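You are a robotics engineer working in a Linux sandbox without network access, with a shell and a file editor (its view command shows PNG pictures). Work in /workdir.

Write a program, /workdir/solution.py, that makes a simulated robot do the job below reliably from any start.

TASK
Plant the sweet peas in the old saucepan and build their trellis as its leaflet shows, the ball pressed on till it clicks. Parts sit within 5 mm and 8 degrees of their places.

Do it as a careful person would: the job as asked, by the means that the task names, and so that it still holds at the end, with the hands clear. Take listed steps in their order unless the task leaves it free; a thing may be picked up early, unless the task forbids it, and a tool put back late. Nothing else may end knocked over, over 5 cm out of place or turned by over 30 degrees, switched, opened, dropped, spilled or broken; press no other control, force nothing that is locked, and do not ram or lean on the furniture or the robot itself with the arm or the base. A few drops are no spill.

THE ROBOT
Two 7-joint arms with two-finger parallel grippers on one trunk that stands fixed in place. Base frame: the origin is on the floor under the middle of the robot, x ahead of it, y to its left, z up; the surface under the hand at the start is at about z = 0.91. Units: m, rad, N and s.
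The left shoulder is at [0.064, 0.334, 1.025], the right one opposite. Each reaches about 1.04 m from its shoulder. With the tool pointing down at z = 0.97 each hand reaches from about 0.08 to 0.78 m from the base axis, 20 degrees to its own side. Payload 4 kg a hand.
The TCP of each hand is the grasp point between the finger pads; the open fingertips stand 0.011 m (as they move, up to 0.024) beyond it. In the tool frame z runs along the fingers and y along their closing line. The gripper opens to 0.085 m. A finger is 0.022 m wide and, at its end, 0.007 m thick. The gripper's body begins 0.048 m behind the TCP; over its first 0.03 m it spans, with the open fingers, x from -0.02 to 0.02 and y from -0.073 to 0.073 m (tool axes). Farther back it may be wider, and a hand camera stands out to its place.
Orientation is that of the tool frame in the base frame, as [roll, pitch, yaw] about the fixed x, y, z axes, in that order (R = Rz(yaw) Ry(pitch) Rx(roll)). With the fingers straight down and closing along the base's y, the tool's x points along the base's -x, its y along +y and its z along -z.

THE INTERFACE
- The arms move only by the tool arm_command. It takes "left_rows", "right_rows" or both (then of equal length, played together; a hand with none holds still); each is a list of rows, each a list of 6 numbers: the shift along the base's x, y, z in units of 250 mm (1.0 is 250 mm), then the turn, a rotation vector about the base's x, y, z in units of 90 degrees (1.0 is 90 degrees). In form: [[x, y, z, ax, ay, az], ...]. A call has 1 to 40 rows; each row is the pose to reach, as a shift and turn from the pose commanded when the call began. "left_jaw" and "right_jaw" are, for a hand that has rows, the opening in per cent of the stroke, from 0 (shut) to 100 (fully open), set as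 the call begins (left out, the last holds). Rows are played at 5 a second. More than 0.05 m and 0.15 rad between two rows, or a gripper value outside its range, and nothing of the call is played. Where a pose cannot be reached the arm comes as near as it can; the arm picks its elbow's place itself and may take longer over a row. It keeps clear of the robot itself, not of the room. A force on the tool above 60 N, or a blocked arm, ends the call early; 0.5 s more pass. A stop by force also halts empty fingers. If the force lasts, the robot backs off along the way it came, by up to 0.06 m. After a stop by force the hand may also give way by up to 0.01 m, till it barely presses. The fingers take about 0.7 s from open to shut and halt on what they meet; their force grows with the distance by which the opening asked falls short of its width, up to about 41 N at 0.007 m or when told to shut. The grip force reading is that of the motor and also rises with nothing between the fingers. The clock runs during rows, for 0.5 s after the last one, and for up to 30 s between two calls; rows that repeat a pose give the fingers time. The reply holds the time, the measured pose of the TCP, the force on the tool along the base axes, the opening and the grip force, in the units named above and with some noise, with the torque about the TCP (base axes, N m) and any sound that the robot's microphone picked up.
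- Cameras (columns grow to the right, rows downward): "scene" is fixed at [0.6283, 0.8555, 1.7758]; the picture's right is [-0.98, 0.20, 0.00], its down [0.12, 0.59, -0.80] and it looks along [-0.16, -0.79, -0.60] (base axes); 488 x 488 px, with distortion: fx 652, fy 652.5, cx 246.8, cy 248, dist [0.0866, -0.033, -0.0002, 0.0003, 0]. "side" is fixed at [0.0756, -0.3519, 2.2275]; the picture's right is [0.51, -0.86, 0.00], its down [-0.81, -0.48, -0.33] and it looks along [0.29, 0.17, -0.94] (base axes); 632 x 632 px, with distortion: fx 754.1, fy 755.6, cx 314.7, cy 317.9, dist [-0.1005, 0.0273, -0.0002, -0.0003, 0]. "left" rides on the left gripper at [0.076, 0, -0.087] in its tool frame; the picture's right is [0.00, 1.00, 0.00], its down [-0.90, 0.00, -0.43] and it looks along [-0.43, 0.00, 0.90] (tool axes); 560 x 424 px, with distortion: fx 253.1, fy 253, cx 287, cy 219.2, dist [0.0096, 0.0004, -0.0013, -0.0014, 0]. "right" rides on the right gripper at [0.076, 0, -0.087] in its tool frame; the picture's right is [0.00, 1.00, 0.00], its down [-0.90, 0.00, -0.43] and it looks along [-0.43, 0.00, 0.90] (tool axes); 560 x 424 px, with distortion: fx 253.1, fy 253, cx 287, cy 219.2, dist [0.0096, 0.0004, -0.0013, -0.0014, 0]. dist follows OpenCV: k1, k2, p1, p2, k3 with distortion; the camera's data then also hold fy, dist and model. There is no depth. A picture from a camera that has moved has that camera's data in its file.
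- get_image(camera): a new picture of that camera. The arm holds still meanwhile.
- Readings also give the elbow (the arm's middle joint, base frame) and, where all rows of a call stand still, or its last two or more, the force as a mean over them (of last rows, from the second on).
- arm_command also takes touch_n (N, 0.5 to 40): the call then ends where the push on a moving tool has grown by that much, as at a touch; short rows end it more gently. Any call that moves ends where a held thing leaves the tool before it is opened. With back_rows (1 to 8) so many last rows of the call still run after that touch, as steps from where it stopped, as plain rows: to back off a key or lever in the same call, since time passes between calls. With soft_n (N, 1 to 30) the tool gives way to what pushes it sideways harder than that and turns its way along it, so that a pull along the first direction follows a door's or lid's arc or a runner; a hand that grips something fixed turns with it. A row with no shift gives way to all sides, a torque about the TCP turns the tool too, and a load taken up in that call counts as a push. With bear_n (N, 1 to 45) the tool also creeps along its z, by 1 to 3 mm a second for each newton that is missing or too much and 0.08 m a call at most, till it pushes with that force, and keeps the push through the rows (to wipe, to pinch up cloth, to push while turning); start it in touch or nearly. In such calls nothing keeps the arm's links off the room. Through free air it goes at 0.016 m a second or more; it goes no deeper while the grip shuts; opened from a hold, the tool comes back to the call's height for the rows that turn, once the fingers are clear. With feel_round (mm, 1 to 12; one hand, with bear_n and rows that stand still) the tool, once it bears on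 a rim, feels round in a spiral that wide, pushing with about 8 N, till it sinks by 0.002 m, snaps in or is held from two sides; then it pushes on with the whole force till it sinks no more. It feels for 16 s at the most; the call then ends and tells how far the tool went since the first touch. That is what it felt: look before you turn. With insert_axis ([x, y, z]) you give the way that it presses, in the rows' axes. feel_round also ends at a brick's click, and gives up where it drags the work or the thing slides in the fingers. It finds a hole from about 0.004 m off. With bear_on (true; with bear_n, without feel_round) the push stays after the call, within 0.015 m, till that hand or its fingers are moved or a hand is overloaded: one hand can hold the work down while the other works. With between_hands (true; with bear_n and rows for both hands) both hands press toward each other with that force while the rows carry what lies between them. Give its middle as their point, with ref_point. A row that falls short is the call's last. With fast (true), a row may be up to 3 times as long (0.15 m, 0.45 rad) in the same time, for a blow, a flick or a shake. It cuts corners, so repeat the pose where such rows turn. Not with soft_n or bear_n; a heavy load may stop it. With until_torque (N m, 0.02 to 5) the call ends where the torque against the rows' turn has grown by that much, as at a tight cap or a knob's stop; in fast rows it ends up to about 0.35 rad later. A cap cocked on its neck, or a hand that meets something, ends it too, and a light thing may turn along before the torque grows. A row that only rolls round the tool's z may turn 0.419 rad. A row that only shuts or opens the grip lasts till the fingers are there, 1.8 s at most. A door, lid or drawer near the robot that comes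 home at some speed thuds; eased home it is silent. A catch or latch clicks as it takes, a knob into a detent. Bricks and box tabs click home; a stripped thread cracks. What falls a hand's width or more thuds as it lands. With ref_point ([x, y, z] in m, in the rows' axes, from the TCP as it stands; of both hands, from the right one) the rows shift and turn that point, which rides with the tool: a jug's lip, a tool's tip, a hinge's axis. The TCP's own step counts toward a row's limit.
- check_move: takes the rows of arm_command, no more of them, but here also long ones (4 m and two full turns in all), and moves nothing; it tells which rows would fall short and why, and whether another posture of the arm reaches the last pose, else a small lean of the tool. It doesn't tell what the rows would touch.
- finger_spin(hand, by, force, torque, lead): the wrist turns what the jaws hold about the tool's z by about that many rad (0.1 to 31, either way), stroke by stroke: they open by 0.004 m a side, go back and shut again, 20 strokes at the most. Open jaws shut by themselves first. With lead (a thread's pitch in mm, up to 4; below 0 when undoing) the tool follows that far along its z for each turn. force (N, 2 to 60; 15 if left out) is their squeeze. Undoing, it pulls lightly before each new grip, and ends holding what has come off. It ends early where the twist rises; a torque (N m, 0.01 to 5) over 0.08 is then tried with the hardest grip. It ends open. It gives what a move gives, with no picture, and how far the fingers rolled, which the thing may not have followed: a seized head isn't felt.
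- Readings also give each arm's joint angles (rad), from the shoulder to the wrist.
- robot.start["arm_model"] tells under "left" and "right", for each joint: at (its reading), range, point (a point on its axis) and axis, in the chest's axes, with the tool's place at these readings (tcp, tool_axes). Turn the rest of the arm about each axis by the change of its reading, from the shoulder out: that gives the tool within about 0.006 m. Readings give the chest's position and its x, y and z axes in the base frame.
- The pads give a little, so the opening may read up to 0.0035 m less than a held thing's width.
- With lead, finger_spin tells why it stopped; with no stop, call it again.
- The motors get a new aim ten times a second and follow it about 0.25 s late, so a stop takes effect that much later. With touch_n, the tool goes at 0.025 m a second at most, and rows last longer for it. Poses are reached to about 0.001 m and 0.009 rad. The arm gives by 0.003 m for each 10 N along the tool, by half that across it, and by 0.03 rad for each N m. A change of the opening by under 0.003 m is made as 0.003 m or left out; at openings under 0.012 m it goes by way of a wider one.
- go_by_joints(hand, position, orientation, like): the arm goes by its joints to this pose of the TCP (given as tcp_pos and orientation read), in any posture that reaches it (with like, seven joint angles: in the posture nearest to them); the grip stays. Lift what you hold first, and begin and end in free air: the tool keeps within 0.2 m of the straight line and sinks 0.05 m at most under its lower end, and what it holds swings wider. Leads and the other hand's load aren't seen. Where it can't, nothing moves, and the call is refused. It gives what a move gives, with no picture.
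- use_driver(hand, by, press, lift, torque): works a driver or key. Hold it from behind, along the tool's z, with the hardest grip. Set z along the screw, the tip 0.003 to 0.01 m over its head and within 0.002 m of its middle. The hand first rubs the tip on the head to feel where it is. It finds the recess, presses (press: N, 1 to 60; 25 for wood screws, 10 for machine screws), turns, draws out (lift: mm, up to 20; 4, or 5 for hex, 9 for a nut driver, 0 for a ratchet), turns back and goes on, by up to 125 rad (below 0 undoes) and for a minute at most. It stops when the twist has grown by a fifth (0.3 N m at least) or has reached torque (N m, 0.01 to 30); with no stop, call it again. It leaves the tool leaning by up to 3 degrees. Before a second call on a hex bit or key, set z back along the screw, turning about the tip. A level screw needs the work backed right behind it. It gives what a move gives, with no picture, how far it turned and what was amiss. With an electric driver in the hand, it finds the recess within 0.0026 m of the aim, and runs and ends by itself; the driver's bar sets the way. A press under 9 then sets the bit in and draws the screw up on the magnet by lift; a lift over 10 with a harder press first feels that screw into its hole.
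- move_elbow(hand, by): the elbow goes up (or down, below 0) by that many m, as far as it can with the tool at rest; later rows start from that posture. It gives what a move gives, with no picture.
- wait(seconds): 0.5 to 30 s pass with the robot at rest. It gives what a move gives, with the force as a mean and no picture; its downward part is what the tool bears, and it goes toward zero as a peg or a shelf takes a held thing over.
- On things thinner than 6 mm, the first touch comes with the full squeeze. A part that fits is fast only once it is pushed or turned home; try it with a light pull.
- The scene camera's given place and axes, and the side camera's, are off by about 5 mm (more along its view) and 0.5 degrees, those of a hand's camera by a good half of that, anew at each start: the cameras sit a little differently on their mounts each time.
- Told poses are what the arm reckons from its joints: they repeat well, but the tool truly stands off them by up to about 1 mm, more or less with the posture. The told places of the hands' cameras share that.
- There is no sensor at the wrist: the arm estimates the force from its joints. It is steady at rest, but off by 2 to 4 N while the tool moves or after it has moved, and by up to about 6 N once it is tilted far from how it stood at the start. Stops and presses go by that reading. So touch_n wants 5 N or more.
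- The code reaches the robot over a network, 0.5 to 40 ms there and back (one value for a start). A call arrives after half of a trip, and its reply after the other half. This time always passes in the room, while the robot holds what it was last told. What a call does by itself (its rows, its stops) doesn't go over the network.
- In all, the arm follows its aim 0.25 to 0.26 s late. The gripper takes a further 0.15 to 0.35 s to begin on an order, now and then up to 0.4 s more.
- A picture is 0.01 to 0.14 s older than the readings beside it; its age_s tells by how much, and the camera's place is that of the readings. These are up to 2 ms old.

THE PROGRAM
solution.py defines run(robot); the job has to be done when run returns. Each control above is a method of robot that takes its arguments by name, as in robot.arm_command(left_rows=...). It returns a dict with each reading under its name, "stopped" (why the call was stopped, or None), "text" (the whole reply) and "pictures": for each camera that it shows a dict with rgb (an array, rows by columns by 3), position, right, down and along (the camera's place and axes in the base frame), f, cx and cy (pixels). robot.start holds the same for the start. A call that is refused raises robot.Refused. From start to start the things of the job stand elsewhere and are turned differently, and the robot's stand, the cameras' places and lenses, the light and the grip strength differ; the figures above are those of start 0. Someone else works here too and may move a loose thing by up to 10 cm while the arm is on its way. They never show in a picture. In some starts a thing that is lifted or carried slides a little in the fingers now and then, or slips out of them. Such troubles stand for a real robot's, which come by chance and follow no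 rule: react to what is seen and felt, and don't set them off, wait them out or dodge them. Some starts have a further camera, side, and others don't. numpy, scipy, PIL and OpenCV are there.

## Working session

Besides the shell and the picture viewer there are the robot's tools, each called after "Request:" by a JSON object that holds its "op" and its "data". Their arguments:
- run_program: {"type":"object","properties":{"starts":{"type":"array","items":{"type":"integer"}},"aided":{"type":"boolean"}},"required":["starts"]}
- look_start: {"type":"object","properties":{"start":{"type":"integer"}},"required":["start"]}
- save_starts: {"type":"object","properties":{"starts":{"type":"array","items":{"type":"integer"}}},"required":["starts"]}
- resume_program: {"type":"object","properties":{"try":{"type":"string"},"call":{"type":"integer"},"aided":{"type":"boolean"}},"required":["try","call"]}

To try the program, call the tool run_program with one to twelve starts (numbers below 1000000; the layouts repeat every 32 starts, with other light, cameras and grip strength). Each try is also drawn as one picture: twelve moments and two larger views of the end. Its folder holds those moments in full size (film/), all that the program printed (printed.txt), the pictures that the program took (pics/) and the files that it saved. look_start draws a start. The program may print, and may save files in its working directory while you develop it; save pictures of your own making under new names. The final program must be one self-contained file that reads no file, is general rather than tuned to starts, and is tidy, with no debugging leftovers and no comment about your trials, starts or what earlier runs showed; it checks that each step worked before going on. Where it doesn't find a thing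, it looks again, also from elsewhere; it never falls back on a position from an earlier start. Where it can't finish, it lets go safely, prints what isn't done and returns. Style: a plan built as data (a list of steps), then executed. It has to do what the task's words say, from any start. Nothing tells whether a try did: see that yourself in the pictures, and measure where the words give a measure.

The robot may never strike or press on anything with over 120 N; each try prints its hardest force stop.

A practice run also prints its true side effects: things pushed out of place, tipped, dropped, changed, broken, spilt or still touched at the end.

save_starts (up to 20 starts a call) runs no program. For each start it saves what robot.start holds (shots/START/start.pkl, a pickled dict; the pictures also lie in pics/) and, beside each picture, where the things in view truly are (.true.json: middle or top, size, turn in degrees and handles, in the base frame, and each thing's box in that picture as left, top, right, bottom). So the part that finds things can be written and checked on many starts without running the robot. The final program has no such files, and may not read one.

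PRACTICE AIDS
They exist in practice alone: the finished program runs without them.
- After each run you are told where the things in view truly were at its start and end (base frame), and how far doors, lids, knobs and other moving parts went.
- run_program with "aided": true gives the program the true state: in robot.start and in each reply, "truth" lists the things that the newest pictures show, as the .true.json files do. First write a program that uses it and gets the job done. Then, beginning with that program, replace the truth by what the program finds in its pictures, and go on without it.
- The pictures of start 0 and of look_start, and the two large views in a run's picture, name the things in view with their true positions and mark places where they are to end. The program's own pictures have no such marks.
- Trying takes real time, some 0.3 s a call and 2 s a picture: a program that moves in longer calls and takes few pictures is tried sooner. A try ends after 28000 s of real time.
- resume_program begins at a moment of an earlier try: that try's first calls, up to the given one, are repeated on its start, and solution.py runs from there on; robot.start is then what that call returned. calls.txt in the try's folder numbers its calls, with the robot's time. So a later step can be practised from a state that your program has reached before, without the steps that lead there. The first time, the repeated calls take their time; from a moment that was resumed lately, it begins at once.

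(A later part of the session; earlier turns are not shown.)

```bash
cd /workdir; cat src/f_mover*
```

```text
# ---------------------------------------------------------------- moving

STROKE = 0.085
CAMERA = np.array([0.076, 0, -0.087])
LEVERS = np.array([0.7, 0.8, 0.55, 0.6, 0.3, 0.33, 0.12])    # how far each joint swings the hand, per rad
MARGIN = 0.01                                                # kept to spare on free paths
HAND_BULK = np.array([(0, 0, z, 0.046, 0.008) for z in (-0.12, -0.17, -0.22, -0.27)]
                     + [(0, y, z, r, 0.008) for z, r in ((-0.065, 0.04), (-0.012, 0.034)) for y in (-0.036, 0.036)]
                     + [(0.072, 0, -0.1, 0.034, 0.008), (0.055, 0, -0.155, 0.052, 0.008)])
NO_LOAD = np.zeros((0, 5))


def other(hand):
    return HANDS[hand == "left"]


def travel(a, b):
    return np.linalg.norm((a - b) * (LEVERS + 0.2), axis=-1)


def load_spheres(shape, in_tool):
    points = place(in_tool, shape.sparse)
    return np.c_[points, np.full((len(points), 2), (0.004, 0.006))]


def along(tools, spacing):
    """Tool poses on the straight ways between these, no farther apart than the spacing."""
    result = [tools[0]]
    for a, b in zip(tools, tools[1:]):
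        count = int(np.linalg.norm(difference(a, b) * (1, 1, 1, 0.2, 0.2, 0.2)) / spacing) + 1
        result += [between(a, b, (k + 1) / count) for k in range(count)]
    return np.array(result)


class Pathfinder:
    """Grows two trees of free ways in joint space till they meet, then straightens the path."""

    def __init__(self, arm, allowed, random):
        self.arm, self.allowed, self.random = arm, allowed, random

    @staticmethod
    def steps(a, b):
        return np.linspace(a, b, int(np.abs(b - a) @ LEVERS / 0.025) + 2)[1:]

    def free(self, a, b):
        postures = self.steps(a, b)
        return all(self.allowed(postures[k::4]).all() for k in (1, 3, 0, 2) if k < len(postures))

    def extend(self, tree, aim, branch=None):
        """Grow a branch (the nearest, if none is given) toward an aim; returns it, or None if it is stuck."""
        branch = branch or tree[travel(np.array([b[-1] for b in tree]), aim).argmin()]
        postures = self.steps(branch[-1], aim)
        for first in range(0, len(postures), 6):
            good = self.allowed(postures[first:first + 6])
            if not good.all():
                postures = postures[:int(0.75 * (first + good.argmin()))]
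                break
        if len(postures):
            tree.append(branch + [postures[-1]])
            return tree[-1]
        return None

    def sprout(self, end):
        """A tree that begins with the straight ways out of a tight spot."""
        tree, tool = [[end]], self.arm.forward(end[None])[0][0]
        for way in (Z, -tool[:3, 2], Z - tool[:3, 2], Z - X, Z + Y - X):
            branch = [end]
            for distance in (0.03, 0.07, 0.12, 0.18, 0.25):
                (aim,), (reached,) = self.arm.follow(branch[-1][None], shifted(tool, distance * unit(way)))
                branch = reached and self.arm.slack(aim) > 0.04 and self.extend(tree, aim, branch)
                if not branch or (branch[-1] != aim).any():
                    break
        return tree

    def between(self, start, goal):
        if self.free(start, goal):
            return [start, goal]
        trees = [self.sprout(start), self.sprout(goal)]
        for attempt in range(500):
            tree, facing = trees[attempt % 2], trees[1 - attempt % 2]
            near = tree[self.random.integers(len(tree))][-1]
            near = near + self.random.random() ** 2 * (facing[0][0] - near)
            aim = near + self.random.normal(0, self.random.uniform(0.05, 0.3 + attempt / 500), 7) * (1 - LEVERS / 2)
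            branch = self.extend(tree, np.clip(aim, self.arm.low + 0.06, self.arm.high - 0.06))
            answer = branch and self.extend(facing, branch[-1])
            if answer and (answer[-1] == branch[-1]).all():
                path = branch + answer[-2::-1]
                return self.straighten(path[::-1] if attempt % 2 else path)
        return None

    def straighten(self, path):
        for _ in range(3):
            short = [0]
            while short[-1] < len(path) - 1:
                short.append(next(k for k in range(len(path) - 1, short[-1], -1)
                                  if k == short[-1] + 1 or self.free(path[short[-1]], path[k])))
            path = [path[k] for k in short]
            for k in range(1, len(path) - 1):
                legs = travel(np.array(path[k - 1:k + 1]), np.array(path[k:k + 2]))
                straight = path[k - 1] + legs[0] / legs.sum() * (path[k + 1] - path[k - 1])
                for share in [0.5, 0.25] + [0.7 * joint for joint in np.eye(7)]:
                    nearer = path[k] + share * (straight - path[k])
                    if travel(nearer, path[k]) > 0.04 and self.free(path[k - 1], nearer) and self.free(nearer, path[k + 1]):
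                        path[k] = nearer
        return path


class Mover:
    """The robot's readings, cameras and moves."""

    def __init__(self, robot, room):
        self.robot, self.room, self.readings = robot, room, robot.start
        self.arms = {hand: Arm(robot.start, hand) for hand in HANDS}
        self.mounts = {hand: np.eye(4) for hand in HANDS}
        self.loads = {hand: NO_LOAD for hand in HANDS}
        self.least_widths = {hand: 0.0 for hand in HANDS}
        self.snapped = False
        self.random = np.random.default_rng(0)

    def tool(self, hand):
        rotation = Rotation.from_euler("xyz", self.readings[hand + "_orientation"]).as_matrix()
        return pose(self.readings[hand + "_tcp_pos"], rotation)

    def posture(self, hand):
        return np.array(self.readings[hand + "_joint angles"])

    def width(self, hand):
        return float(np.clip(self.readings[hand + "_width"], 0, STROKE))

    def body(self, hand):
        return self.arms[hand].spheres(self.posture(hand)[None], hand_spheres(self.width(hand)))[0]

    def bulk(self, hand, postures=None):
        """The arm as a few large spheres, now or in each of these postures."""
        postures = self.posture(hand)[None] if postures is None else postures
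        return self.arms[hand].spheres(postures, np.vstack([HAND_BULK, self.loads[hand][::6] + (0, 0, 0, 0.01, 0)]))

    def view(self, hand):
        picture = self.robot.get_image(camera=hand)["pictures"][hand]
        return View(picture, hand, self.mounts[hand], np.vstack([self.body(h) for h in HANDS]))

    def take_load(self, hand, spheres):
        self.loads[hand] = spheres
        self.least_widths[hand] = self.width(hand) - 0.006 if len(spheres) else 0.0

    def call(self, control, **arguments):
        """Use a control of the robot; returns why it was stopped, if it was."""
        try:
            self.readings = getattr(self.robot, control)(**arguments)
        except self.robot.Refused as refusal:
            raise NoRoom(f"the robot refused a move: {refusal}") from refusal
        self.snapped |= bool(re.search("heard:.*(snap|click)", self.readings["text"]))
        for hand in HANDS:
            if len(self.loads[hand]) and ("left the tool" in (self.readings["stopped"] or "")
                                          or self.width(hand) < self.least_widths[hand]):
                self.take_load(hand, NO_LOAD)
                raise Slipped(f"the part slipped out of the {hand} hand")
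        return self.readings["stopped"]

    def jaw(self, hand, width):
        opening = float(np.clip(100 * width / STROKE, 0, 100))
        return self.call("arm_command", **{hand + "_rows": [[0.0] * 6], hand + "_jaw": opening})

    def line(self, hand, goal, speed=0.1, **options):
        """Move straight; returns why the move was stopped, if it was."""
        step = difference(self.tool(hand), goal)
        count = int(min(max(np.linalg.norm(step[:3]) / (0.2 * speed), np.linalg.norm(step[3:]) / 0.1), 39)) + 1
        rows = np.outer(np.arange(1, count + 1) / count, step / np.repeat([0.25, np.pi / 2], 3))
        return self.call("arm_command", **{hand + "_rows": rows.tolist()}, **options)

    def feel(self, hand, goal, speed, force=6):
        """Go to a pose unless something bears against it, through a passing rub; returns the way that is left."""
        left = np.inf
        for _ in range(6):
            touched = self.line(hand, goal, speed, touch_n=force)
            left, before = np.linalg.norm(difference(self.tool(hand), goal)[:3]), left
            if not touched:
                return 0.0
            if left < 0.002 or left > before - 0.001:
                break
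        return left

    def rise(self, hand, height):
        """Go straight up toward a height, as far as the arm and the room allow."""
        arm, start, posture = self.arms[hand], self.tool(hand), self.posture(hand)[None]
        at_tool = np.vstack([hand_spheres(self.width(hand)), self.loads[hand]])
        others, goal = np.vstack([self.bulk(other(hand))[0], MAST]), start

        def spare(q):
            return min(self.room.gap(arm.spheres(q, at_tool))[0], apart(self.bulk(hand, q), others)[0])

        least = min(spare(posture), 0) - 0.002
        while goal[2, 3] < height:
            posture, (reached,) = arm.follow(posture, shifted(goal, 0.01 * Z))
            if not reached or arm.slack(posture) < 0.03 or spare(posture) < least:
                break
            goal = shifted(goal, 0.01 * Z)
        if goal is not start:
            self.line(hand, goal)

    def routes(self, hand, tools, margin=0.0):
        """Arm postures along straight moves through these tool poses: (postures, room to spare)."""
        arm = self.arms[hand]
        tools = along(tools, 0.04)
        route = arm.postures(tools[0])[:, None]
        for tool in tools[1:]:
            if len(route):
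                q, reached = arm.follow(route[:, -1], tool)
                route = np.concatenate([route, q[:, None]], 1)[reached & (arm.slack(q) > 0.05)]
        if not len(route):
            return route, np.zeros(0)
        links = arm.link_spheres(arm.forward(route.reshape(-1, 7))[1])
        fixed = MAST + [(*self.arms[other(hand)].shoulder + z * Z, 0.06, 0.04) for z in (0, 0.1, 0.2, 0.3)]
        spare = np.minimum(self.room.gap(links), apart(links, fixed)).reshape(route.shape[:2]).min(1)
        keep = spare > margin
        return route[keep], np.minimum(spare, 0.15 * arm.slack(route).min(1))[keep]

    def path(self, hand, goal):
        """Postures from here to a goal, with free and straight ways between them in joint space."""
        arm, load = self.arms[hand], self.loads[hand]
        at_tool = np.vstack([hand_spheres(self.width(hand)), load])
        others = np.vstack([self.bulk(other(hand))[0], MAST])

        def spare(postures):
            """Room to the things and the robot; the hand stays off the table, and a load low over it."""
            spheres = arm.spheres(postures, at_tool)
            lowest = (spheres[..., 2] - spheres[..., 3])[:, len(arm.LINKS):].min(1)
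            x, _, z = spheres[:, -len(load):, :3].mean(1).T
            return np.c_[self.room.gap(spheres), apart(self.bulk(hand, postures), others), lowest - TABLE - 0.07,
                         np.minimum(x - front, TABLE + 0.52 - z) if len(load) else np.ones(len(x))]

        def allowed(postures):
            """Near an end that is itself tight, less room is asked for."""
            gained = widening * np.abs(postures[:, None] - ends) @ LEVERS
            return (spare(postures) > np.minimum((at_ends + gained[..., None]).min(1), MARGIN)).all(1)

        ends = np.array([self.posture(hand), goal])
        for widening, inset in ((0.06, 0.06), (0.02, 0.02), (0.008, -0.06)):
            front = self.room.back - TABLE_DEPTH + inset
            at_ends = spare(ends) - (0.002, 0.002, 0.01, 0.02)
            path = Pathfinder(arm, allowed, self.random).between(*ends)
            if path:
                return path
        return None

    def swing(self, hand, start, goal):
        """Go by the joints, in pieces that keep the tool near a straight line."""
        tools = self.arms[hand].forward(np.linspace(start, goal, 17))[0]
        points, largest = tools[:, :3, 3], np.abs(goal - start).max()
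        if largest < 0.003:
            return
        if np.linalg.norm(points - np.linspace(points[0], points[-1], 17), axis=1).max() < 0.1 \
                and points[:, 2].min() > points[[0, -1], 2].min() - 0.03 and largest < 1.1:
            with warnings.catch_warnings():
                warnings.filterwarnings("ignore", "Gimbal lock")
                orientation = Rotation.from_matrix(tools[-1, :3, :3]).as_euler("xyz").tolist()
            try:
                stopped = self.call("go_by_joints", hand=hand, position=points[-1].tolist(), orientation=orientation,
                                    like=goal.tolist())
            except NoRoom:
                stopped = largest < 0.15 and self.line(hand, tools[-1])
            if stopped:
                raise Trouble(f"the {hand} arm was {stopped}")
            if largest < 0.15 or np.abs(difference(self.tool(hand), tools[-1])).max() < 0.03:
                return
        self.swing(hand, start, (start + goal) / 2)
        self.swing(hand, (start + goal) / 2, goal)

    def go(self, hand, route, may_ask=True, lookout=lambda: None):
        """Go to the first posture of a route, with a lookout before each leg; the other arm makes way for all of it."""
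        sweep = np.vstack(self.bulk(hand, route))
        if apart(self.bulk(other(hand)), sweep) < MARGIN and may_ask:
            self.make_way(other(hand), sweep)
        path = self.path(hand, route[0])
        if path is None and may_ask:
            self.make_way(other(hand), np.vstack(self.bulk(hand, np.linspace(self.posture(hand), route[0], 6))))
            path = self.path(hand, route[0])
        if path is None:
            raise NoRoom(f"no free way for the {hand} arm")
        for start, goal in zip(path, path[1:]):
            lookout()
            self.swing(hand, start, goal)

    def take_up(self, hand, options, sweep=NO_LOAD, may_ask=False):
        """Go to one of these (cost, tool pose), the cheapest with the way there counted in."""
        at_tool = np.vstack([hand_spheres(self.width(hand)), self.loads[hand]])
        others = np.vstack([MAST, sweep] + ([] if may_ask else [self.bulk(other(hand))[0]]))
        found, count = [], 0
        for cost, tool in options:
            if apart(carry(tool[None], HAND_BULK), others) > MARGIN \
                    and self.room.gap(carry(tool[None], at_tool)) > 1.5 * MARGIN:
                routes, spare = self.routes(hand, [tool], MARGIN)
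                if len(routes):
                    clear = apart(self.bulk(hand, routes[:, 0]), others)
                    costs = cost + travel(routes[:, 0], self.posture(hand)) - 20 * np.minimum(spare, clear)
                    if clear.max() > 1.5 * MARGIN:
                        best = np.where(clear > 1.5 * MARGIN, costs, np.inf).argmin()
                        found.append((costs[best], routes[best]))
                        count += 1
            if count == 40:
                break
        for _, route in sorted(found, key=lambda option: option[0])[:3]:
            try:
                return self.go(hand, route, may_ask)
            except NoRoom:
                continue
        raise NoRoom(f"no free place for the {hand} hand")

    def make_way(self, hand, sweep):
        side, here = SIDES[hand], self.tool(hand)
        tools = [shifted(pointing(azimuth, tilt, above), (x, side * y, z)) for x, y, z, azimuth, tilt, above
                 in product((0.24, 0.33), (0.2, 0.3, 0.4), np.arange(1.12, 1.7, 0.12), (-40, 0, 40), (15, 60), (0, 1))]
        tools += [shifted(here, (-x, side * y, z)) for x, y, z in product((0, 0.06, 0.12), repeat=3)]
        options = [(np.linalg.norm(difference(here, tool) * (2, 2, 2, 0.5, 0.5, 0.5)), tool) for tool in tools]
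        options.sort(key=lambda option: option[0])
        try:
            self.take_up(hand, options, sweep + (0, 0, 0, 0.03, 0))
        except NoRoom:
            self.take_up(hand, options, sweep)

    def park(self, hand):
        """Take a hand well clear of everything."""
        things = [np.c_[place(t.frame, t.shape.sparse[::10]), np.full((len(t.shape.sparse[::10]), 2), (0.05, 0))]
                  for t in self.room.things if t.frame is not None]
        if things and apart(self.bulk(hand), np.vstack(things)) < 0:
            self.make_way(hand, np.vstack(things))

    def watch(self, hand, *aim, **options):
        self.aim_camera(hand, *aim, **options)
        return self.view(hand)

    def aim_camera(self, hand, points, distance, dislike, sweep=NO_LOAD, ignore=(), may_ask=False):
        """Turn a camera on these points from a direction that is little disliked and that nothing blocks."""
        points = np.reshape(points, (-1, 3))
        middle = (points.min(0) + points.max(0)) / 2
        blocking = self.bulk(other(hand))[0, :0 if may_ask else None] if sweep is NO_LOAD else self.body(other(hand))
        here = self.tool(hand)
        options = []
        for azimuth, elevation, farther in product(range(0, 360, 15), (10, 25, 40, 55, 70), (1, 1.3, 1.7)):
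            toward = polar(np.cos(np.radians(elevation)), azimuth, np.sin(np.radians(elevation)))
            eye = middle + farther * distance * toward
            if np.linalg.norm(eye - self.arms[hand].shoulder) > 0.9 or dislike(azimuth, elevation) > 10:
                continue
            hidden = 1 - self.room.in_sight(eye, points, np.vstack([blocking, MAST]), ignore).mean()
            for roll in range(0, 360, 90):
                tool = pointing(azimuth + 180, 90 - elevation, False) @ turn(Z, roll) @ turn(Y, 10)
                tool = shifted(tool, eye - place(tool, CAMERA))
                cost = dislike(azimuth, elevation) + 8 * hidden + 3 * (farther - 1)
                options.append((cost + 0.3 * np.linalg.norm(difference(here, tool)[3:]), tool))
        self.take_up(hand, sorted(options, key=lambda option: option[0]), sweep, may_ask)
```

```bash
cd /workdir; cat src/g_plan* src/h_eyes*
```

```text
# ---------------------------------------------------------------- the plan

@dataclass
class Grip:
    """A way to hold a part: the tool's pose in the part's frame, the opening, and how little it is liked."""
    tool: np.ndarray
    width: float
    cost: float


def pinch(point, width, depth, cost, azimuth, tilt, camera_above, roll=0):
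    """The grip whose fingertips reach that deep beyond a point of the part."""
    tool = pose(point) @ pointing(azimuth, tilt, camera_above) @ turn(Z, roll)
    return Grip(tool @ pose((0, 0, depth - fingertip(width))), width, cost)


def hoop_grips(sleeve):
    """By a sleeve, or else by the ring between two sleeves; the fingers close along a radius."""
    grips = [pinch(polar(CIRCLE, 0, 0.0125), sleeve, 0.003, abs(tilt - 50) / 20 + 0.3 * (not above), way, tilt, above)
             for way, tilt, above in product((90, -90), (30, 40, 50, 60, 68), (0, 1))]
    return grips + [pinch(polar(CIRCLE, a, 0.004 + 0.009 * np.sin(np.radians(tilt))), 0.007, 0, 1.0, a + way, tilt, above)
                    for a, way, tilt, above in product((30, 60, 90), (90, -90), (0, 20, 40), (0, 1))]


def standing(height=0.0):
    return pose((0, 0, TABLE + height))


def lying(height, middle, tilt=90):
    return standing(height) @ turn(Y, tilt) @ pose((0, 0, -middle))


@dataclass(eq=False)
class Thing:
    name: str
    shape: Shape
    period: int            # degrees after which it is the same again; 0 if it is round
    rests: list            # how it is laid out, then how else it can come to rest
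    grips: list = ()
    looks: Shape = None    # what the cameras look for, if not its shape
    frame: np.ndarray = None
    slot: np.ndarray = None    # its pose in the rack's frame, while it stands there
    placed: bool = False
    failures: list = field(default_factory=list)    # the hands that found no way to it

    def __post_init__(self):
        self.looks = self.looks or self.shape

    def alike(self, spacing=15):
        """The turns about its axis that leave it the same."""
        return [turn(Z, a) for a in range(0, 360, self.period or spacing)]


@dataclass
class Step:
    """Put one of the parts at its seat in the pan's frame; it meets its mates at the height of entry above that."""
    name: str
    parts: list
    mates: list
    seat: np.ndarray
    entry: float
    drop: float = -0.002   # the fingers let go that far above the seat; below 0, they feel for it
    snaps: bool = False

    def entry_pose(self, pan):
        """Where the part has to be as it meets its mates."""
        nominal = pan.frame @ shifted(self.seat, self.entry * Z)
        if len(self.mates) == 3:
            tips = np.array([place(cane.frame, CANE_LENGTH * Z) for cane in self.mates])
            spokes = place(inverse(nominal), tips) - place(inverse(nominal), tips.mean(0))
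            yaw = np.mean([(heading(spoke) + 60) % 120 - 60 for spoke in spokes])
            return pose(tips.mean(0), nominal[:3, :3]) @ turn(Z, yaw)
        return nominal if self.mates[0] is pan else self.mates[0].frame @ pose(PEG_TOP * Z)


@dataclass
class Target:
    """Poses in which a part may arrive, how deep it sinks from there, and how high above them it is brought."""
    entries: list
    depth: float
    hover: float


def make_plan():
    """The things on the table, and the leaflet's steps."""
    seedling_grips = [pinch((0, 0, 0.05), 0.038, 0.012, 0, 0, 0, False)] \
        + [pinch((0, 0, 0.052), 0.038, 0.007, tilt / 15, 0, tilt, above) for tilt, above in product((25, 50), (0, 1))]
    label_grips = [pinch((0, 0, 0.083), 0.016, 0.003, abs(tilt - 45) / 40 + abs(askew) / 15 + above + way / 60,
                         way + askew, tilt, above) for way, askew, tilt, above
                   in product((0, 180), range(0, -35, -5), range(32, 69, 6), (0, 1))]
    cane_grips = [pinch((0, 0, 0.183), 0.008, depth, abs(tilt - 55) / 20 + 0.5 * above + (depth < 0.01), 0, tilt, above)
                  for depth, tilt, above in product((0.011, 0.004), (45, 60, 75), (0, 1))]
    dome_grips = [pinch(dome_leg(0, 55), 0.007, 0.01, abs(tilt - 45) / 20, 180, tilt, above)
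                  for tilt, above in product((30, 45, 60), (0, 1))]
    ball_grips = [pinch((0, 0, BALL_NECK), 0.03, depth, abs(tilt - 60) / 30 + abs(roll) / 30 + (depth < 0.008), 0, tilt, above, roll)
                  for depth, tilt, above, roll in product((0.008, 0.004), (45, 60, 75, 88), (0, 1), (0, -25, 25))]
    ball_grips += [pinch((0, 0, BALL_NECK), 0.03, 0.008, 3, 0, 90, 0, 0)] + [pinch((0, 0, 0.02), 0.0395, 0.008, 3, 0, 90, 0, roll) for roll in (-90, 90)]

    pan = Thing("saucepan", PAN, 360, [standing()], looks=ALL_MARKS)
    rack = Thing("rack", RACK, 180, [standing()])
    seedlings = [Thing(f"seedling {n}", SEEDLING, 0, [standing(), lying(0.0165, 0.036, 88)], seedling_grips)
                 for n in (1, 2, 3)]
    label = Thing("label", LABEL, 360, [standing(0.005), lying(0.0022, 0.047)], label_grips)
    canes = [Thing(f"cane {n}", CANE, 0, [standing(0.005), lying(0.011, LOW_BEAD, 87)], cane_grips) for n in (1, 2, 3)]
    blue = Thing("blue hoop", BLUE_HOOP, 120, [standing()], hoop_grips(0.0244))
    white = Thing("white hoop", WHITE_HOOP, 120, [standing()], hoop_grips(0.0186))
    top = Thing("dome", DOME, 120, [standing()], dome_grips)
    ball = Thing("ball", BALL, 0, [lying(BALL_RADIUS, BALL_NECK), standing()], ball_grips)

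    feet = SOIL - FERRULE_DEPTH
    dome_seat = feet + CANE_LENGTH - SOCKET_DEPTH
    steps = [*(Step(f"plant seedling {n}", seedlings, [pan], pose(hole - HOLE_DEPTH * Z), HOLE_DEPTH, drop=0.002)
               for n, hole in enumerate(HOLES, 1)),
             Step("stand the label in its slot", [label], [pan], pose(SLOT - SLOT_DEPTH * Z), SLOT_DEPTH),
             *(Step(f"stand cane {n} in its ferrule", canes, [pan], pose(ferrule - FERRULE_DEPTH * Z), FERRULE_DEPTH)
               for n, ferrule in enumerate(FERRULES, 1)),
             Step("slide on the blue hoop", [blue], canes, pose((feet + LOW_BEAD) * Z), CANE_LENGTH - LOW_BEAD),
             Step("slide on the white hoop", [white], canes, pose((feet + HIGH_BEAD) * Z), CANE_LENGTH - HIGH_BEAD),
             Step("set the dome on the canes", [top], canes, pose(dome_seat * Z), SOCKET_DEPTH),
             Step("press on the ball", [ball], [top], pose((dome_seat + PEG_FOOT) * Z), PEG_TOP - PEG_FOOT, snaps=True)]
    return [pan, rack, *canes, label, blue, white, top, ball, *seedlings], steps


# ---------------------------------------------------------------- finding things

TOP = ((0.2, 0.75), (-0.68, 0.3))        # the part of the table that is searched
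# hand, the middle of what it looks at, and the camera's azimuth and elevation as seen from there
SURVEY = [("left", (0.45, 0.0), 170, 70), ("right", (0.45, -0.38), 170, 70),
          ("left", (0.58, -0.15), 90, 70), ("right", (0.58, -0.38), 110, 70),
          ("left", (0.36, -0.2), 90, 55), ("right", (0.4, -0.45), 130, 70),
          ("left", (0.55, -0.35), 70, 55), ("left", (0.5, 0.1), 120, 70)]
IN_FINGERS = (0.004, 0.001, 0.004, 0.02, 0.08, 0.04)       # how a part may slide and turn, in the tool's axes
CALIBRATION = {"left": [(180, 70), (120, 40), (75, 55), (200, 40)], "right": [(180, 70), (200, 40), (255, 55), (150, 45)]}


def near_to(azimuth, elevation):
    """A dislike of camera directions that grows with their distance from this one."""
    return lambda a, e: (abs((a - azimuth + 180) % 360 - 180) * np.cos(np.radians(elevation)) + abs(e - elevation)) / 10


def around(frame, reach):
    return [(max(low, middle - reach), min(high, middle + reach)) for middle, (low, high) in zip(frame[:2, 3], TOP)]


class Eyes:
    """Keeps the places of the things up to date."""

    def __init__(self, mover, room):
        self.mover, self.room = mover, room
        self.pan, self.rack = room.things[:2]

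    def heed(self, views, *but):
        for view in views:
            view.heed([thing for thing in self.room.things
                       if thing.frame is not None and (thing not in but or thing.shape is PAN)])

    @staticmethod
    def resting(thing, frame, doubt=0.01):
        """A guess for a thing that rests on something level."""
        leaning = {CANE: 0.02, LABEL: 0.01, BALL: 0.15}.get(thing.shape, 0.002)
        turning = 0.03 if thing.shape is LABEL and frame[2, 2] > 0.9 else 0.3
        return Guess(thing.looks, frame, (doubt, doubt, 0.0001, leaning, leaning, turning))

    def find(self, thing, views, area, fallen=False):
        """Search an area for a thing; tells whether it was found."""
        self.heed(views, thing)
        twins = [t.frame for t in self.room.things if t.shape is thing.shape and t is not thing and t.frame is not None]
        guesses = []
        for rest in thing.rests[:None if fallen else 1]:
            upright = rest[2, 2] > 0.9
            yaws = range(-60, 60, 5) if upright and thing.period in (120, 360) else \
                [0] if upright and not thing.period else range(0, 180 if upright else 360, 10)
            for score, frame in search(thing.looks, [rest], yaws, views, area):
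                guess = self.resting(thing, frame)
                if score > 0.25:
                    fit([guess], views)
                    if guess.quality > 0.5 and all(np.linalg.norm((guess.frame - t)[:3, 3]) > 0.02 for t in twins):
                        guesses.append((score * guess.quality, guess.frame))
        if guesses:
            thing.frame = max(guesses, key=lambda guess: guess[0])[1]
            self.find_turn(thing, views, 0)
        return bool(guesses)

    def find_turn(self, thing, views, margin):
        """Hoops and the ball look much the same however they are turned, so try all turns; a new one has to win by a margin."""
        if thing.shape in (BLUE_HOOP, WHITE_HOOP, BALL):
            centre = pose(place(thing.frame, BALL_NECK * Z * (thing.shape is BALL)))
            guesses = [self.resting(thing, centre @ turn(Z, a) @ inverse(centre) @ thing.frame)
                       for a in np.linspace(0, thing.period or 360, 16, endpoint=False)]
            for guess in guesses:
                fit([guess], views, reaches=(4, 4, 2.5))
            thing.frame = max(guesses, key=lambda guess: guess.share + margin * (guess is guesses[0])).frame

    @staticmethod
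    def find_in_fingers(shape, pads, frame, views, free):
        """The best guess for a held part, which may have sunk or, if it hangs free, turned.

        The farther a guess is from where the part was, the better it has to fit."""
        guesses = [Guess(shape, frame, IN_FINGERS, pads)]
        fit(guesses, views)
        frames = [shifted(frame, -depth * Z) for depth in (0.006, 0.012, 0.018, 0.024)]
        if free and shape is not SEEDLING:
            frames += search_fingers(shape, pads, frame, views)
        for guess in [Guess(shape, other_frame, IN_FINGERS, pads) for other_frame in frames]:
            fit([guess], views)
            if guess.quality > 0.45:
                guesses.append(guess)

        def merit(guess):
            moved = np.linalg.norm(place(guess.frame, shape.sparse) - place(frame, shape.sparse), axis=1).max()
            return guess.share - min(1.5 * moved, 0.15) - 0.01 * (guess is not guesses[0])

        return max(guesses, key=merit)

    def find_racked(self, thing, views, fallen):
        """Find a cane or the label in the rack; tells whether it is there."""
        if self.rack.frame is None or thing.shape not in (CANE, LABEL):
            return False
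        self.heed(views, thing)
        self.rack.frame = self.rack.frame @ turn(Z, 180 * (self.rack.frame[0, 0] < 0))
        free = [slot for slot in RACK_SLOTS if all(t.slot is not slot for t in self.room.things)]
        guesses = [self.resting(thing, self.rack.frame @ slot, 0.004) for slot in free]
        for guess in guesses:
            fit([guess], views)
        best = max(range(len(free)), key=lambda k: guesses[k].quality)
        if guesses[best].quality > (0.2 if len(free) == 1 and not fallen else 0.5):
            thing.frame, thing.slot = guesses[best].frame, free[best]
        return thing.slot is not None

    def confirm(self, thing, views, doubt=0.01):
        """Refine a thing's place if it is still about where it was. What stands in the rack counts as one thing."""
        racked = [t for t in self.room.things if t.slot is not None]
        if thing in racked or (thing is self.rack and racked):
            self.heed(views, *racked)
            shape = Shape([(colour, place(t.slot, corners)) for t in racked for colour, corners in t.shape.pieces])
            guess = Guess(shape, self.rack.frame, (doubt, doubt, 0.0001, 0.003, 0.003, 10 * doubt), pose(thing.frame[:3, 3]))
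            thing = self.rack
        else:
            self.heed(views, thing)
            guess = self.resting(thing, thing.frame, doubt)
        fit([guess], views)
        if guess.quality > 0.4:
            self.move(thing, guess.frame)
            self.find_turn(thing, views, 0.08)
        return guess.quality > 0.4

    def move(self, thing, frame):
        """Note a thing's new place; what stands in it goes along."""
        for part in self.room.things:
            if thing is self.rack and part.slot is not None:
                part.frame = frame @ part.slot
            if thing is self.pan and part.placed:
                part.frame = frame @ inverse(thing.frame) @ part.frame
        thing.frame = frame

    def look_round(self, things, views=(), least=0, fallen=False):
        """Look from one place after another till all these things are found."""
        views = list(views)
        for count, (hand, target, azimuth, elevation) in enumerate(SURVEY, 1):
            if len(self.mover.loads[hand]):
                hand = other(hand)
            try:
                views.append(self.mover.watch(hand, (*target, TABLE + 0.05), 0.4, near_to(azimuth, elevation),
                                              ignore=self.room.things, may_ask=True))
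            except Trouble as trouble:
                print(f"One look is left out: {trouble}.")
            if count >= least and all([self.spot(thing, views, TOP, fallen) for thing in things]):
                return views
        raise Trouble("not found: " + ", ".join(thing.name for thing in things if thing.frame is None))

    def look_down(self, frame, distance, ignore):
        """A view from above of the table at this place, if a free hand can get there."""
        hand = HANDS[bool(frame[1, 3] < -0.12)]
        try:
            return [self.mover.watch(other(hand) if len(self.mover.loads[hand]) else hand, (*frame[:2, 3], TABLE + 0.04),
                                     distance, near_to(170, 70), ignore=ignore, may_ask=True)]
        except NoRoom as trouble:
            print(f"One look is left out: {trouble}.")
            return []

    def spot(self, thing, views, area, fallen):
        """Whether a thing's place is known, or can be told from these views."""
        return thing.frame is not None or self.find_racked(thing, views, fallen) \
            or (fallen or thing.shape is not LABEL) and self.find(thing, views, area, fallen)

    def find_again(self, thing, views, fallen=False):
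        """Find a thing that is not where it was: near there first, then anywhere."""
        lost = [thing]
        if thing.slot is not None:
            lost = [self.rack] + [t for t in self.room.things if t.slot is not None]
        stood = lost[0].frame
        for hand in HANDS:
            if np.linalg.norm((self.mover.tool(hand) - stood)[:2, 3]) < 0.3:
                self.mover.rise(hand, TABLE + max(t.shape.high[2] for t in lost) + 0.08)
        views = views + self.look_down(stood, 0.36, lost)
        for t in lost:
            t.frame = t.slot = None
        try:
            if not all([self.spot(t, views, around(stood, 0.15), fallen) for t in lost]):
                views = self.look_round(lost, views, fallen=True)
        finally:
            if thing is self.pan:
                found, thing.frame = thing.frame, stood
                self.move(thing, stood if found is None else found)
        self.confirm(thing, views)

    def check_pan(self, hand):
        """Look down on the pan with this hand; if it has been moved, find it and plan anew."""
        stood = self.pan.frame
        view = self.mover.watch(hand, place(stood, FERRULES), 0.28, lambda _, elevation: abs(elevation - 55) / 20)
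        if not self.confirm(self.pan, [view]):
            self.find_again(self.pan, [view])
        if np.abs(place(self.pan.frame, FERRULES) - place(stood, FERRULES)).max() > 0.004:
            print("The saucepan has been moved.")
        raise Moved("the saucepan needed another look")

    def find_at(self, part, frames):
        """Find a part close to one of these poses, if need be with a look from elsewhere; tells whether it is there."""
        views = [self.mover.view(hand) for hand in HANDS]
        for azimuth in (150, 210, None):
            self.heed(views, part)
            guesses = [Guess(part.looks, frame, (0.003, 0.003, 0.004, 0.04, 0.04, 0.05)) for frame in frames]
            for guess in guesses:
                fit([guess], views)
            best = max(guesses, key=lambda guess: guess.share + 0.05 * (guess is guesses[0]))
            if best.quality > 0.45:
                part.frame = best.frame
                return True
            if azimuth:
                views.append(self.mover.watch(HANDS[azimuth > 180], place(frames[0], part.shape.middle), 0.26,
                                              near_to(azimuth, 40), ignore=[part], may_ask=True))
        return False

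    def find_missing(self, but):
        missing = [thing for thing in self.room.things if thing.frame is None and thing is not but]
        if missing:
            self.look_round(missing, fallen=True)

    def survey(self):
        """Find everything from above, then learn from close looks at the pan how the cameras sit."""
        mover, room = self.mover, self.room
        views = [mover.view(hand) for hand in HANDS]
        room.measure(views)
        for hand in HANDS:
            tool = mover.tool(hand)
            mover.line(hand, shifted(tool @ turn(Y, -20), max(room.floor + 0.05 - tool[2, 3], 0) * Z))
        views = self.look_round(room.things, views, least=2)
        room.floor = TABLE
        for hand, directions in CALIBRATION.items():
            views += [mover.watch(hand, place(self.pan.frame, FERRULES), 0.24, near_to(*direction), may_ask=True)
                      for direction in directions]
        sharp = [thing for thing in room.things if thing.shape in (PAN, BLUE_HOOP, WHITE_HOOP, DOME)]
        self.heed(views, *sharp)
        mover.mounts = fit([self.resting(thing, thing.frame) for thing in sharp], views, calibrate=True)
        for view in views:
            view.frame = view.told @ mover.mounts[view.hand]
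        room.measure(views)
        ball = next(thing for thing in room.things if thing.shape is BALL)
        views += self.look_down(ball.frame, 0.25, [ball])
        for thing in room.things:
            if thing.slot is None:
                self.confirm(thing, views)
```

```bash
cd /workdir; cat src/i_job*
```

```text
# ---------------------------------------------------------------- the job

OPEN = 0.014              # how much wider than a part the fingers open
BACK = pose((0, 0, -0.045))
NUDGES = [np.zeros(3)] * 2 + [polar(0.0012, a) for a in (0, 180, 90, 270)]
TRIES = 12


@dataclass
class Held:
    part: Thing
    hand: str
    in_tool: np.ndarray
    width: float
    slot: np.ndarray       # where it stood in the rack, if it did
    awkward: bool          # whether it has to be put aside and taken anew
    mishaps: int = 0
    doubts: set = field(default_factory=set)    # what has been given a second look on its way


class Planner:
    """Chooses hands, grips and ways. A way is its cost and a list of tool poses."""

    def __init__(self, mover, room):
        self.mover, self.room = mover, room
        self.pan, self.rack = room.things[:2]

    def hand_gap(self, tools, at_tool, ignore=()):
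        return self.room.gap(carry(along(tools, 0.012), at_tool), ignore).min()

    def ways_to_take(self, part, grip, lift):
        """Before the part, at it, and lifted."""
        opened, shut = hand_spheres(grip.width + OPEN), hand_spheres(grip.width)
        for same in part.alike():
            hold = part.frame @ same @ grip.tool
            if hold[2, 2] > 0.05 or self.room.gap(carry(hold[None], opened)) < 0:
                continue
            for before in (hold @ BACK, shifted(hold, 0.07 * Z)):
                tools = [before, hold, shifted(hold, lift * Z)]
                spare = min(self.hand_gap(tools[:1], opened) - 0.002, self.hand_gap(tools[:2], opened),
                            self.hand_gap(tools[1:], shut, [part]))
                if spare > 0:
                    yield 150 * max(0.006 - spare, 0), tools
                    break

    def ways_to_put(self, part, in_tool, width, target):
        """High over the target, at its entry, seated, and let go."""
        opened, shut = hand_spheres(width + OPEN / 2), hand_spheres(width)
        for frame in target.entries:
            entry = frame @ inverse(in_tool)
            high, seated = shifted(entry, target.hover * Z), shifted(entry, -target.depth * Z)
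            if seated[2, 2] > 0.65 or self.room.gap(carry(seated[None], opened), [part]) < 0:
                continue
            spare = min(self.hand_gap([high], shut, [part]) - 0.002, self.hand_gap([high, seated], shut, [part]))
            stood, part.frame = part.frame, seated @ in_tool
            touching = min(self.hand_gap([seated], opened) - 0.0005, 0)
            for away in (seated @ BACK, shifted(seated, 0.07 * Z)):
                leaving = min(self.hand_gap([away], opened) - 0.002, self.hand_gap([seated, away], opened) - touching)
                if leaving > 0:
                    break
            part.frame = stood
            if min(spare, leaving) > 0:
                yield 150 * max(0.006 - min(spare, leaving), 0), [high, entry, seated, away]

    def with_routes(self, hand, ways):
        """(cost, tool poses, postures) for each posture in which an arm can go these ways."""
        options = []
        for cost, tools in ways:
            across = max(-SIDES[hand] * place(tools[1], -0.2 * Z)[1], 0)
            options += [(cost + 5 * across + 40 * max(0.03 - room, 0), tools, route)
                        for route, room in zip(*self.mover.routes(hand, tools))]
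        return options

    def choose(self, part, target, lift, leeway):
        """The best hand, grip and way of taking a part such that it can be put at a target, or None."""
        self.room.leeway, best = leeway, (np.inf,)
        for grip in sorted(part.grips, key=lambda grip: grip.cost):
            if grip.cost + 0.8 > best[0]:
                break
            takes = list(self.ways_to_take(part, grip, lift))
            puts = list(self.ways_to_put(part, inverse(grip.tool), grip.width, target)) if takes else []
            for hand in HANDS if puts else ():
                first = self.with_routes(hand, takes)
                second = self.with_routes(hand, puts) if first else []
                ends = np.array([route[0] for _, _, route in second])
                for cost, tools, route in first if second else ():
                    total = grip.cost + cost + 0.25 * travel(route[0], self.mover.posture(hand)) \
                        + np.min([option[0] for option in second] + 0.5 * travel(ends, route[-1])) \
                        + 1.5 * part.failures.count(hand)
                    best = min(best, (total, hand, grip, tools, route), key=lambda option: option[0])
        return best[1:] or None

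    def way_to_put(self, held, targets):
        """The best tool poses and postures for putting the held part at the first of these targets that it can reach."""
        leeways = [leeway for leeway in LEEWAYS if leeway >= self.room.leeway]
        for target, self.room.leeway in product(targets, leeways):
            options = self.with_routes(held.hand, self.ways_to_put(held.part, held.in_tool, held.width, target))
            if options:
                here = self.mover.posture(held.hand)
                return min(options, key=lambda option: option[0] + 0.5 * travel(option[2][0], here))[1:]
        held.awkward = True
        raise NoRoom(f"the {held.part.name} cannot be put there as it is held")

    def in_pan(self, step, part):
        """The step's seat as a target."""
        entry, low = step.entry_pose(self.pan), step.mates[0] is self.pan
        return Target([entry @ same for same in part.alike()], step.entry - max(step.drop, 0), 0.06 if low else 0.035)

    def on_table(self, part, leans=(np.eye(4),)):
        """The most open spot of the table as a target; the part may arrive with a lean that it loses when let go."""
        room = self.room
        spots = np.array(list(product(np.arange(max(0.28, room.back - 0.33), room.back - 0.13, 0.01),
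                                      np.arange(room.wall + 0.14, room.wall + 0.66, 0.01))))
        others = np.vstack([place(t.frame, t.shape.sparse) for t in room.things if t is not part and t.frame is not None])
        spot = spots[cKDTree(others[:, :2]).query(spots)[0].argmax()]
        rest, entries = part.rests[-1 if part.shape in (CANE, LABEL) else 0], []
        for yaw, same, lean in product(range(0, 360, 20), part.alike(30) if rest[2, 2] < 0.9 else [np.eye(4)], leans):
            frame = turn(Z, yaw) @ rest @ same @ lean
            foot = np.r_[place(frame, part.shape.middle)[:2], place(frame, part.shape.cloud)[:, 2].min()]
            entries.append(shifted(frame, (*spot, TABLE) - foot))
        return Target(entries, 0.0, 0.06)

    def asides(self, held):
        """Targets where the held part can wait, the best first."""
        part, closing = held.part, held.in_tool[1, :3]
        targets = [self.on_table(part, [turn(closing, way * lean) for way in ((1, -1) if lean else (1,))])
                   for lean in (0, 15, 30, 45, 60, 90)]
        if held.slot is not None:
            entry = self.rack.frame @ held.slot @ pose(SLOT_DEPTH * Z)
            targets.insert(0, Target([entry @ same for same in part.alike()], SLOT_DEPTH, 0.02))
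        return targets


class Gardener:
    """Carries out the steps."""

    def __init__(self, robot):
        self.room = Room()
        self.room.things, self.steps = make_plan()
        self.pan = self.room.things[0]
        self.mover = Mover(robot, self.room)
        self.eyes = Eyes(self.mover, self.room)
        self.planner = Planner(self.mover, self.room)
        self.held = None

    def choose(self, step):
        """The part for a step and how to take it; also whether it has to be put aside and taken anew."""
        planner = self.planner
        parts = sorted((part for part in step.parts if not part.placed),
                       key=lambda part: np.linalg.norm((part.frame - self.pan.frame)[:2, 3]))
        for (leeway, aside), part in product([(0, False), (0.002, False), (0, True), (0.004, False), (0.004, True)], parts):
            target = planner.on_table(part) if aside else planner.in_pan(step, part)
            stuck = np.linalg.norm((part.frame - step.entry_pose(self.pan))[:2, 3]) < 0.015
            lift = max(0.065 if part.shape is CANE else 0.05, stuck * ((step.entry_pose(self.pan) - part.frame)[2, 3] + 0.01))
            choice = planner.choose(part, target, lift, leeway)
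            if choice:
                return (part, aside, *choice)
        raise Trouble(f"no grip fits the {parts[0].name}")

    def take(self, step):
        """Pick up a part for this step."""
        mover = self.mover
        for _ in range(5):
            part, aside, hand, grip, tools, route = self.choose(step)
            part.failures.append(hand)
            mover.jaw(hand, grip.width + OPEN)
            mover.go(hand, route)
            part.failures.pop()
            expected, views = part.frame, [mover.view(hand)]
            if not self.eyes.confirm(part, views, 0.0015):
                print(f"The {part.name} is not where it was; looking for it.")
                self.eyes.find_again(part, views + [mover.view(other(hand))])
                continue
            change = difference(tools[1], part.frame @ inverse(expected) @ tools[1])
            if np.linalg.norm(change[:3]) < 0.005:
                break
        else:
            raise Trouble(f"the {part.name} does not stay where it is seen")
        before, hold, lifted = (shifted(tool, change[:3]) for tool in tools)
        mover.line(hand, before)
        if mover.feel(hand, hold, 0.025, 8) > 0.002:
            mover.line(hand, before)
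            raise Trouble(f"the fingers met something on their way to the {part.name}")
        mover.jaw(hand, grip.width - 0.008 if part.shape is SEEDLING else 0)
        if abs(mover.width(hand) - grip.width) > 0.004:
            mover.jaw(hand, grip.width + OPEN)
            mover.line(hand, before)
            raise Trouble(f"the fingers did not close on the {part.name}")
        self.held = Held(part, hand, inverse(hold) @ part.frame, mover.width(hand), part.slot, aside)
        mover.take_load(hand, load_spheres(part.shape, self.held.in_tool))
        part.frame = part.slot = None
        mover.line(hand, lifted, speed=0.04)

    def observe(self, points, elevation, route):
        """Bring the other hand's camera to where it sees these points across the view of the holding hand's camera."""
        hand = self.held.hand
        own = heading(place(self.mover.tool(hand), CAMERA) - np.reshape(points, (-1, 3)).mean(0))

        def dislike(azimuth, above):
            return abs(above - elevation) / 20 + 3 * np.cos(np.radians(azimuth - own)) ** 2

        self.mover.jaw(other(hand), STROKE)
        try:
            self.mover.aim_camera(other(hand), points, 0.24, dislike, np.vstack(self.mover.bulk(hand, route)))
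        except NoRoom:
            print("The second camera finds no good place; going on with what it sees.")

    def pads(self):
        return self.mover.tool(self.held.hand) @ pose((fingertip(self.held.width) - 0.006) * Z)

    def measure(self, mates=(), free=True):
        """Find the held part and its mates in new pictures; returns how its points have moved and if a mate was seen."""
        held, views = self.held, [self.mover.view(hand) for hand in HANDS]
        tool, shape = self.mover.tool(held.hand), held.part.shape
        self.eyes.heed(views, *mates)
        part = self.eyes.find_in_fingers(shape, self.pads(), tool @ held.in_tool, views, free)
        guesses = [Guess(mate.looks, mate.frame, (0.002, 0.002, 0.0005, *[0.002 if mate is self.pan else 0.015] * 2, 0.02))
                   for mate in mates]
        fit([part] + guesses, views)
        seen = [(mate, guess) for mate, guess in zip(mates, guesses) if guess.quality > 0.25]
        for mate, guess in seen:
            mate.frame = guess.frame
        before = place(tool @ held.in_tool, shape.sparse)
        if part.quality > 0.25:
            held.in_tool = inverse(tool) @ part.frame
            self.mover.loads[held.hand] = load_spheres(shape, held.in_tool)
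        return place(tool @ held.in_tool, shape.sparse) - before, bool(seen)

    def check_grip(self, mates=()):
        """Measure, and plan anew if the part has slid in the fingers or its mates are not where they were."""
        (moves, seen), held = self.measure(mates), self.held
        if np.linalg.norm(moves, axis=1).max() > 0.008:
            self.mover.rise(held.hand, self.mover.tool(held.hand)[2, 3] - moves[:, 2].min())
            raise Moved(f"the {held.part.name} has slid in the fingers")
        if mates and not seen and "pan" not in held.doubts:
            held.doubts.add("pan")
            self.eyes.check_pan(other(held.hand))

    def glance(self):
        """On the way, see with the holding hand's camera if the part is still in place; if in doubt, fetch the other."""
        held, shape = self.held, self.held.part.shape
        if "grip" in held.doubts or "white" in shape.inner:
            return
        guess = Guess(shape, self.mover.tool(held.hand) @ held.in_tool, IN_FINGERS, self.pads())
        fit([guess], [self.mover.view(held.hand)])
        if guess.quality < 0.35:
            held.doubts.add("grip")
            self.observe(place(guess.frame, shape.middle), 20, self.mover.posture(held.hand)[None])
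            self.check_grip()
            raise Moved(f"the {held.part.name} needed another look")

    def carry(self, targets):
        """Bring the held part over a target, with an eye on the grip; returns the way down and the arm's route."""
        tools, route = self.planner.way_to_put(self.held, targets)
        self.mover.go(self.held.hand, route, lookout=self.glance)
        return tools, route

    def aim(self, step, height):
        """The tool's pose that brings the held part, with the least turn, to this height above its entry."""
        held = self.held
        entry, now = step.entry_pose(self.pan), self.mover.tool(held.hand) @ held.in_tool
        same = max(held.part.alike(1), key=lambda same: np.trace(now[:3, :3].T @ (entry @ same)[:3, :3]))
        return shifted(entry @ same @ inverse(held.in_tool), height * Z)

    def line_up(self, step):
        """Hold the part just above its entry, and correct that till the cameras agree."""
        for _ in range(4):
            self.mover.line(self.held.hand, self.aim(step, 0.01), speed=0.05)
            self.check_grip(step.mates)
            if np.linalg.norm(difference(self.mover.tool(self.held.hand), self.aim(step, 0.01))[:2]) < 0.0012:
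                break

    def insert(self, step):
        """Lower the part onto its seat; where it catches, look again and try a little to the side."""
        mover, hand = self.mover, self.held.hand
        mover.snapped = False
        for nudge in NUDGES:
            self.line_up(step)
            above, inside, seated = (shifted(self.aim(step, height), nudge) for height in (0.004, -0.007, step.drop - step.entry))
            mover.line(hand, above, speed=0.02)
            if mover.feel(hand, inside, 0.006) < 0.003:
                self.press(seated) if step.snaps else mover.feel(hand, seated, 0.02)
            if step.snaps and mover.snapped:
                return
            self.measure(step.mates, free=False)
            height = (mover.tool(hand) - self.aim(step, -step.entry))[2, 3]
            if not step.snaps and self.is_seated(step, self.held.part, mover.tool(hand) @ self.held.in_tool):
                return
            mover.line(hand, shifted(mover.tool(hand), (step.entry + 0.004 - height) * Z), speed=0.02)
        raise Trouble(f"the {self.held.part.name} does not go into its place")

    def is_seated(self, step, part, frame):
        seat = shifted(step.entry_pose(self.pan), -step.entry * Z)
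        misses = [difference(seat @ same, frame) for same in part.alike(2)]
        miss = min(misses, key=lambda miss: np.linalg.norm(miss[3:]))
        return np.linalg.norm(miss[:3]) < (0.009 if part.shape is SEEDLING else 0.005) and np.linalg.norm(miss[3:]) < 0.14

    def press(self, seated):
        """Press the held part on, harder each time till it snaps, and ease off again."""
        mover, hand = self.mover, self.held.hand
        for force in (18, 24, 30):
            goal = shifted(seated, -0.0009 * force * Z)
            if not mover.snapped and not mover.line(hand, goal, speed=0.008, touch_n=force):
                mover.line(hand, shifted(mover.tool(hand), (mover.tool(hand) - goal)[:3, 3]), speed=0.02)

    def let_go(self, away):
        """Open the fingers and draw them back by this much."""
        mover, held = self.mover, self.held
        mover.line(held.hand, shifted(mover.tool(held.hand), 0.001 * Z), speed=0.005)
        held.part.frame, self.held = mover.tool(held.hand) @ held.in_tool, None
        mover.take_load(held.hand, NO_LOAD)
        mover.jaw(held.hand, held.width + OPEN / 2)
        goal = shifted(mover.tool(held.hand), away)
        if mover.feel(held.hand, goal, 0.025, 8) > 0.01:
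            mover.jaw(held.hand, held.width + 2 * OPEN)
            mover.feel(held.hand, goal, 0.025, 8)

    def put(self, step):
        """Bring the held part to its seat and leave it there."""
        (_, _, seated, away), route = self.carry([self.planner.in_pan(step, self.held.part)])
        points = place(step.entry_pose(self.pan), [polar(CIRCLE, a) for a in CANE_ANGLES] if len(step.mates) == 3 else [0 * Z])
        self.observe(np.vstack([points, points + 0.015 * Z]), 40 if step.mates[0] is self.pan else 20, route)
        self.check_grip(step.mates)
        self.insert(step)
        self.let_go((away - seated)[:3, 3])

    def put_aside(self):
        """Set the held part down, so that it can be taken anew."""
        mover, held = self.mover, self.held
        (_, entry, seated, away), _ = self.carry(self.planner.asides(held))
        mover.line(held.hand, shifted(entry, 0.015 * Z), speed=0.05)
        if mover.feel(held.hand, shifted(seated, -0.002 * Z), 0.015) > 0.015:
            mover.line(held.hand, shifted(entry, 0.03 * Z), speed=0.05)
            held.slot = None
            raise Trouble(f"the {held.part.name} met something as it was put aside")
        self.let_go((away - seated)[:3, 3])

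    def check(self, step, part, hand):
        """See where a part that has left a hand has come to rest; tells whether that is its seat."""
        seat = shifted(step.entry_pose(self.pan), -step.entry * Z)
        if np.linalg.norm((part.frame - seat)[:2, 3]) < 0.02:
            same = max(part.alike(1), key=lambda same: np.trace(part.frame[:3, :3].T @ (seat @ same)[:3, :3]))
            if self.eyes.find_at(part, [seat @ same, part.frame]):
                part.placed = self.is_seated(step, part, part.frame)
                if part.placed and part.shape is SEEDLING:
                    self.pan.looks = SMALL_MARKS
                return part.placed
        self.eyes.find_again(part, [self.mover.view(hand)], fallen=True)
        return False

    def attempt(self, step):
        """Take a part, unless one is held, and put it in its seat or aside; tells whether the step is done."""
        self.eyes.find_missing(self.held and self.held.part)
        try:
            if not self.held:
                self.take(step)
            held = self.held
            self.put_aside() if held.awkward else self.put(step)
        except Slipped:
            held = self.held
            print(f"The {held.part.name} has slipped out of the fingers.")
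            self.let_go(np.zeros(3))
        return self.check(step, held.part, held.hand)

    def carry_out(self, step):
        """Do one step, and set right what goes wrong on the way."""
        for _ in range(TRIES):
            try:
                if self.attempt(step):
                    return
            except Trouble as trouble:
                print(f"Step '{step.name}': {trouble}.")
                if self.held and not isinstance(trouble, Moved):
                    self.held.mishaps += 1
                    self.held.awkward |= self.held.mishaps > 1
        raise Trouble(f"step '{step.name}' keeps failing")

    def clear_away(self):
        """Set down what is still held, and take both hands away from the work."""
        for action in [self.put_aside] * bool(self.held) + [partial(self.mover.park, hand) for hand in HANDS]:
            try:
                action()
            except Trouble as trouble:
                print(f"While clearing away: {trouble}.")

    def work(self):
        left = list(self.steps)
        try:
            self.eyes.survey()
            while left:
                self.carry_out(left[0])
                left.pop(0)
        except Trouble as trouble:
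            print(f"Giving up: {trouble}.")
        self.clear_away()
        print("Not done: " + "; ".join(step.name for step in left) + "." if left else "All steps are done.")


def run(robot):
    Gardener(robot).work()
```

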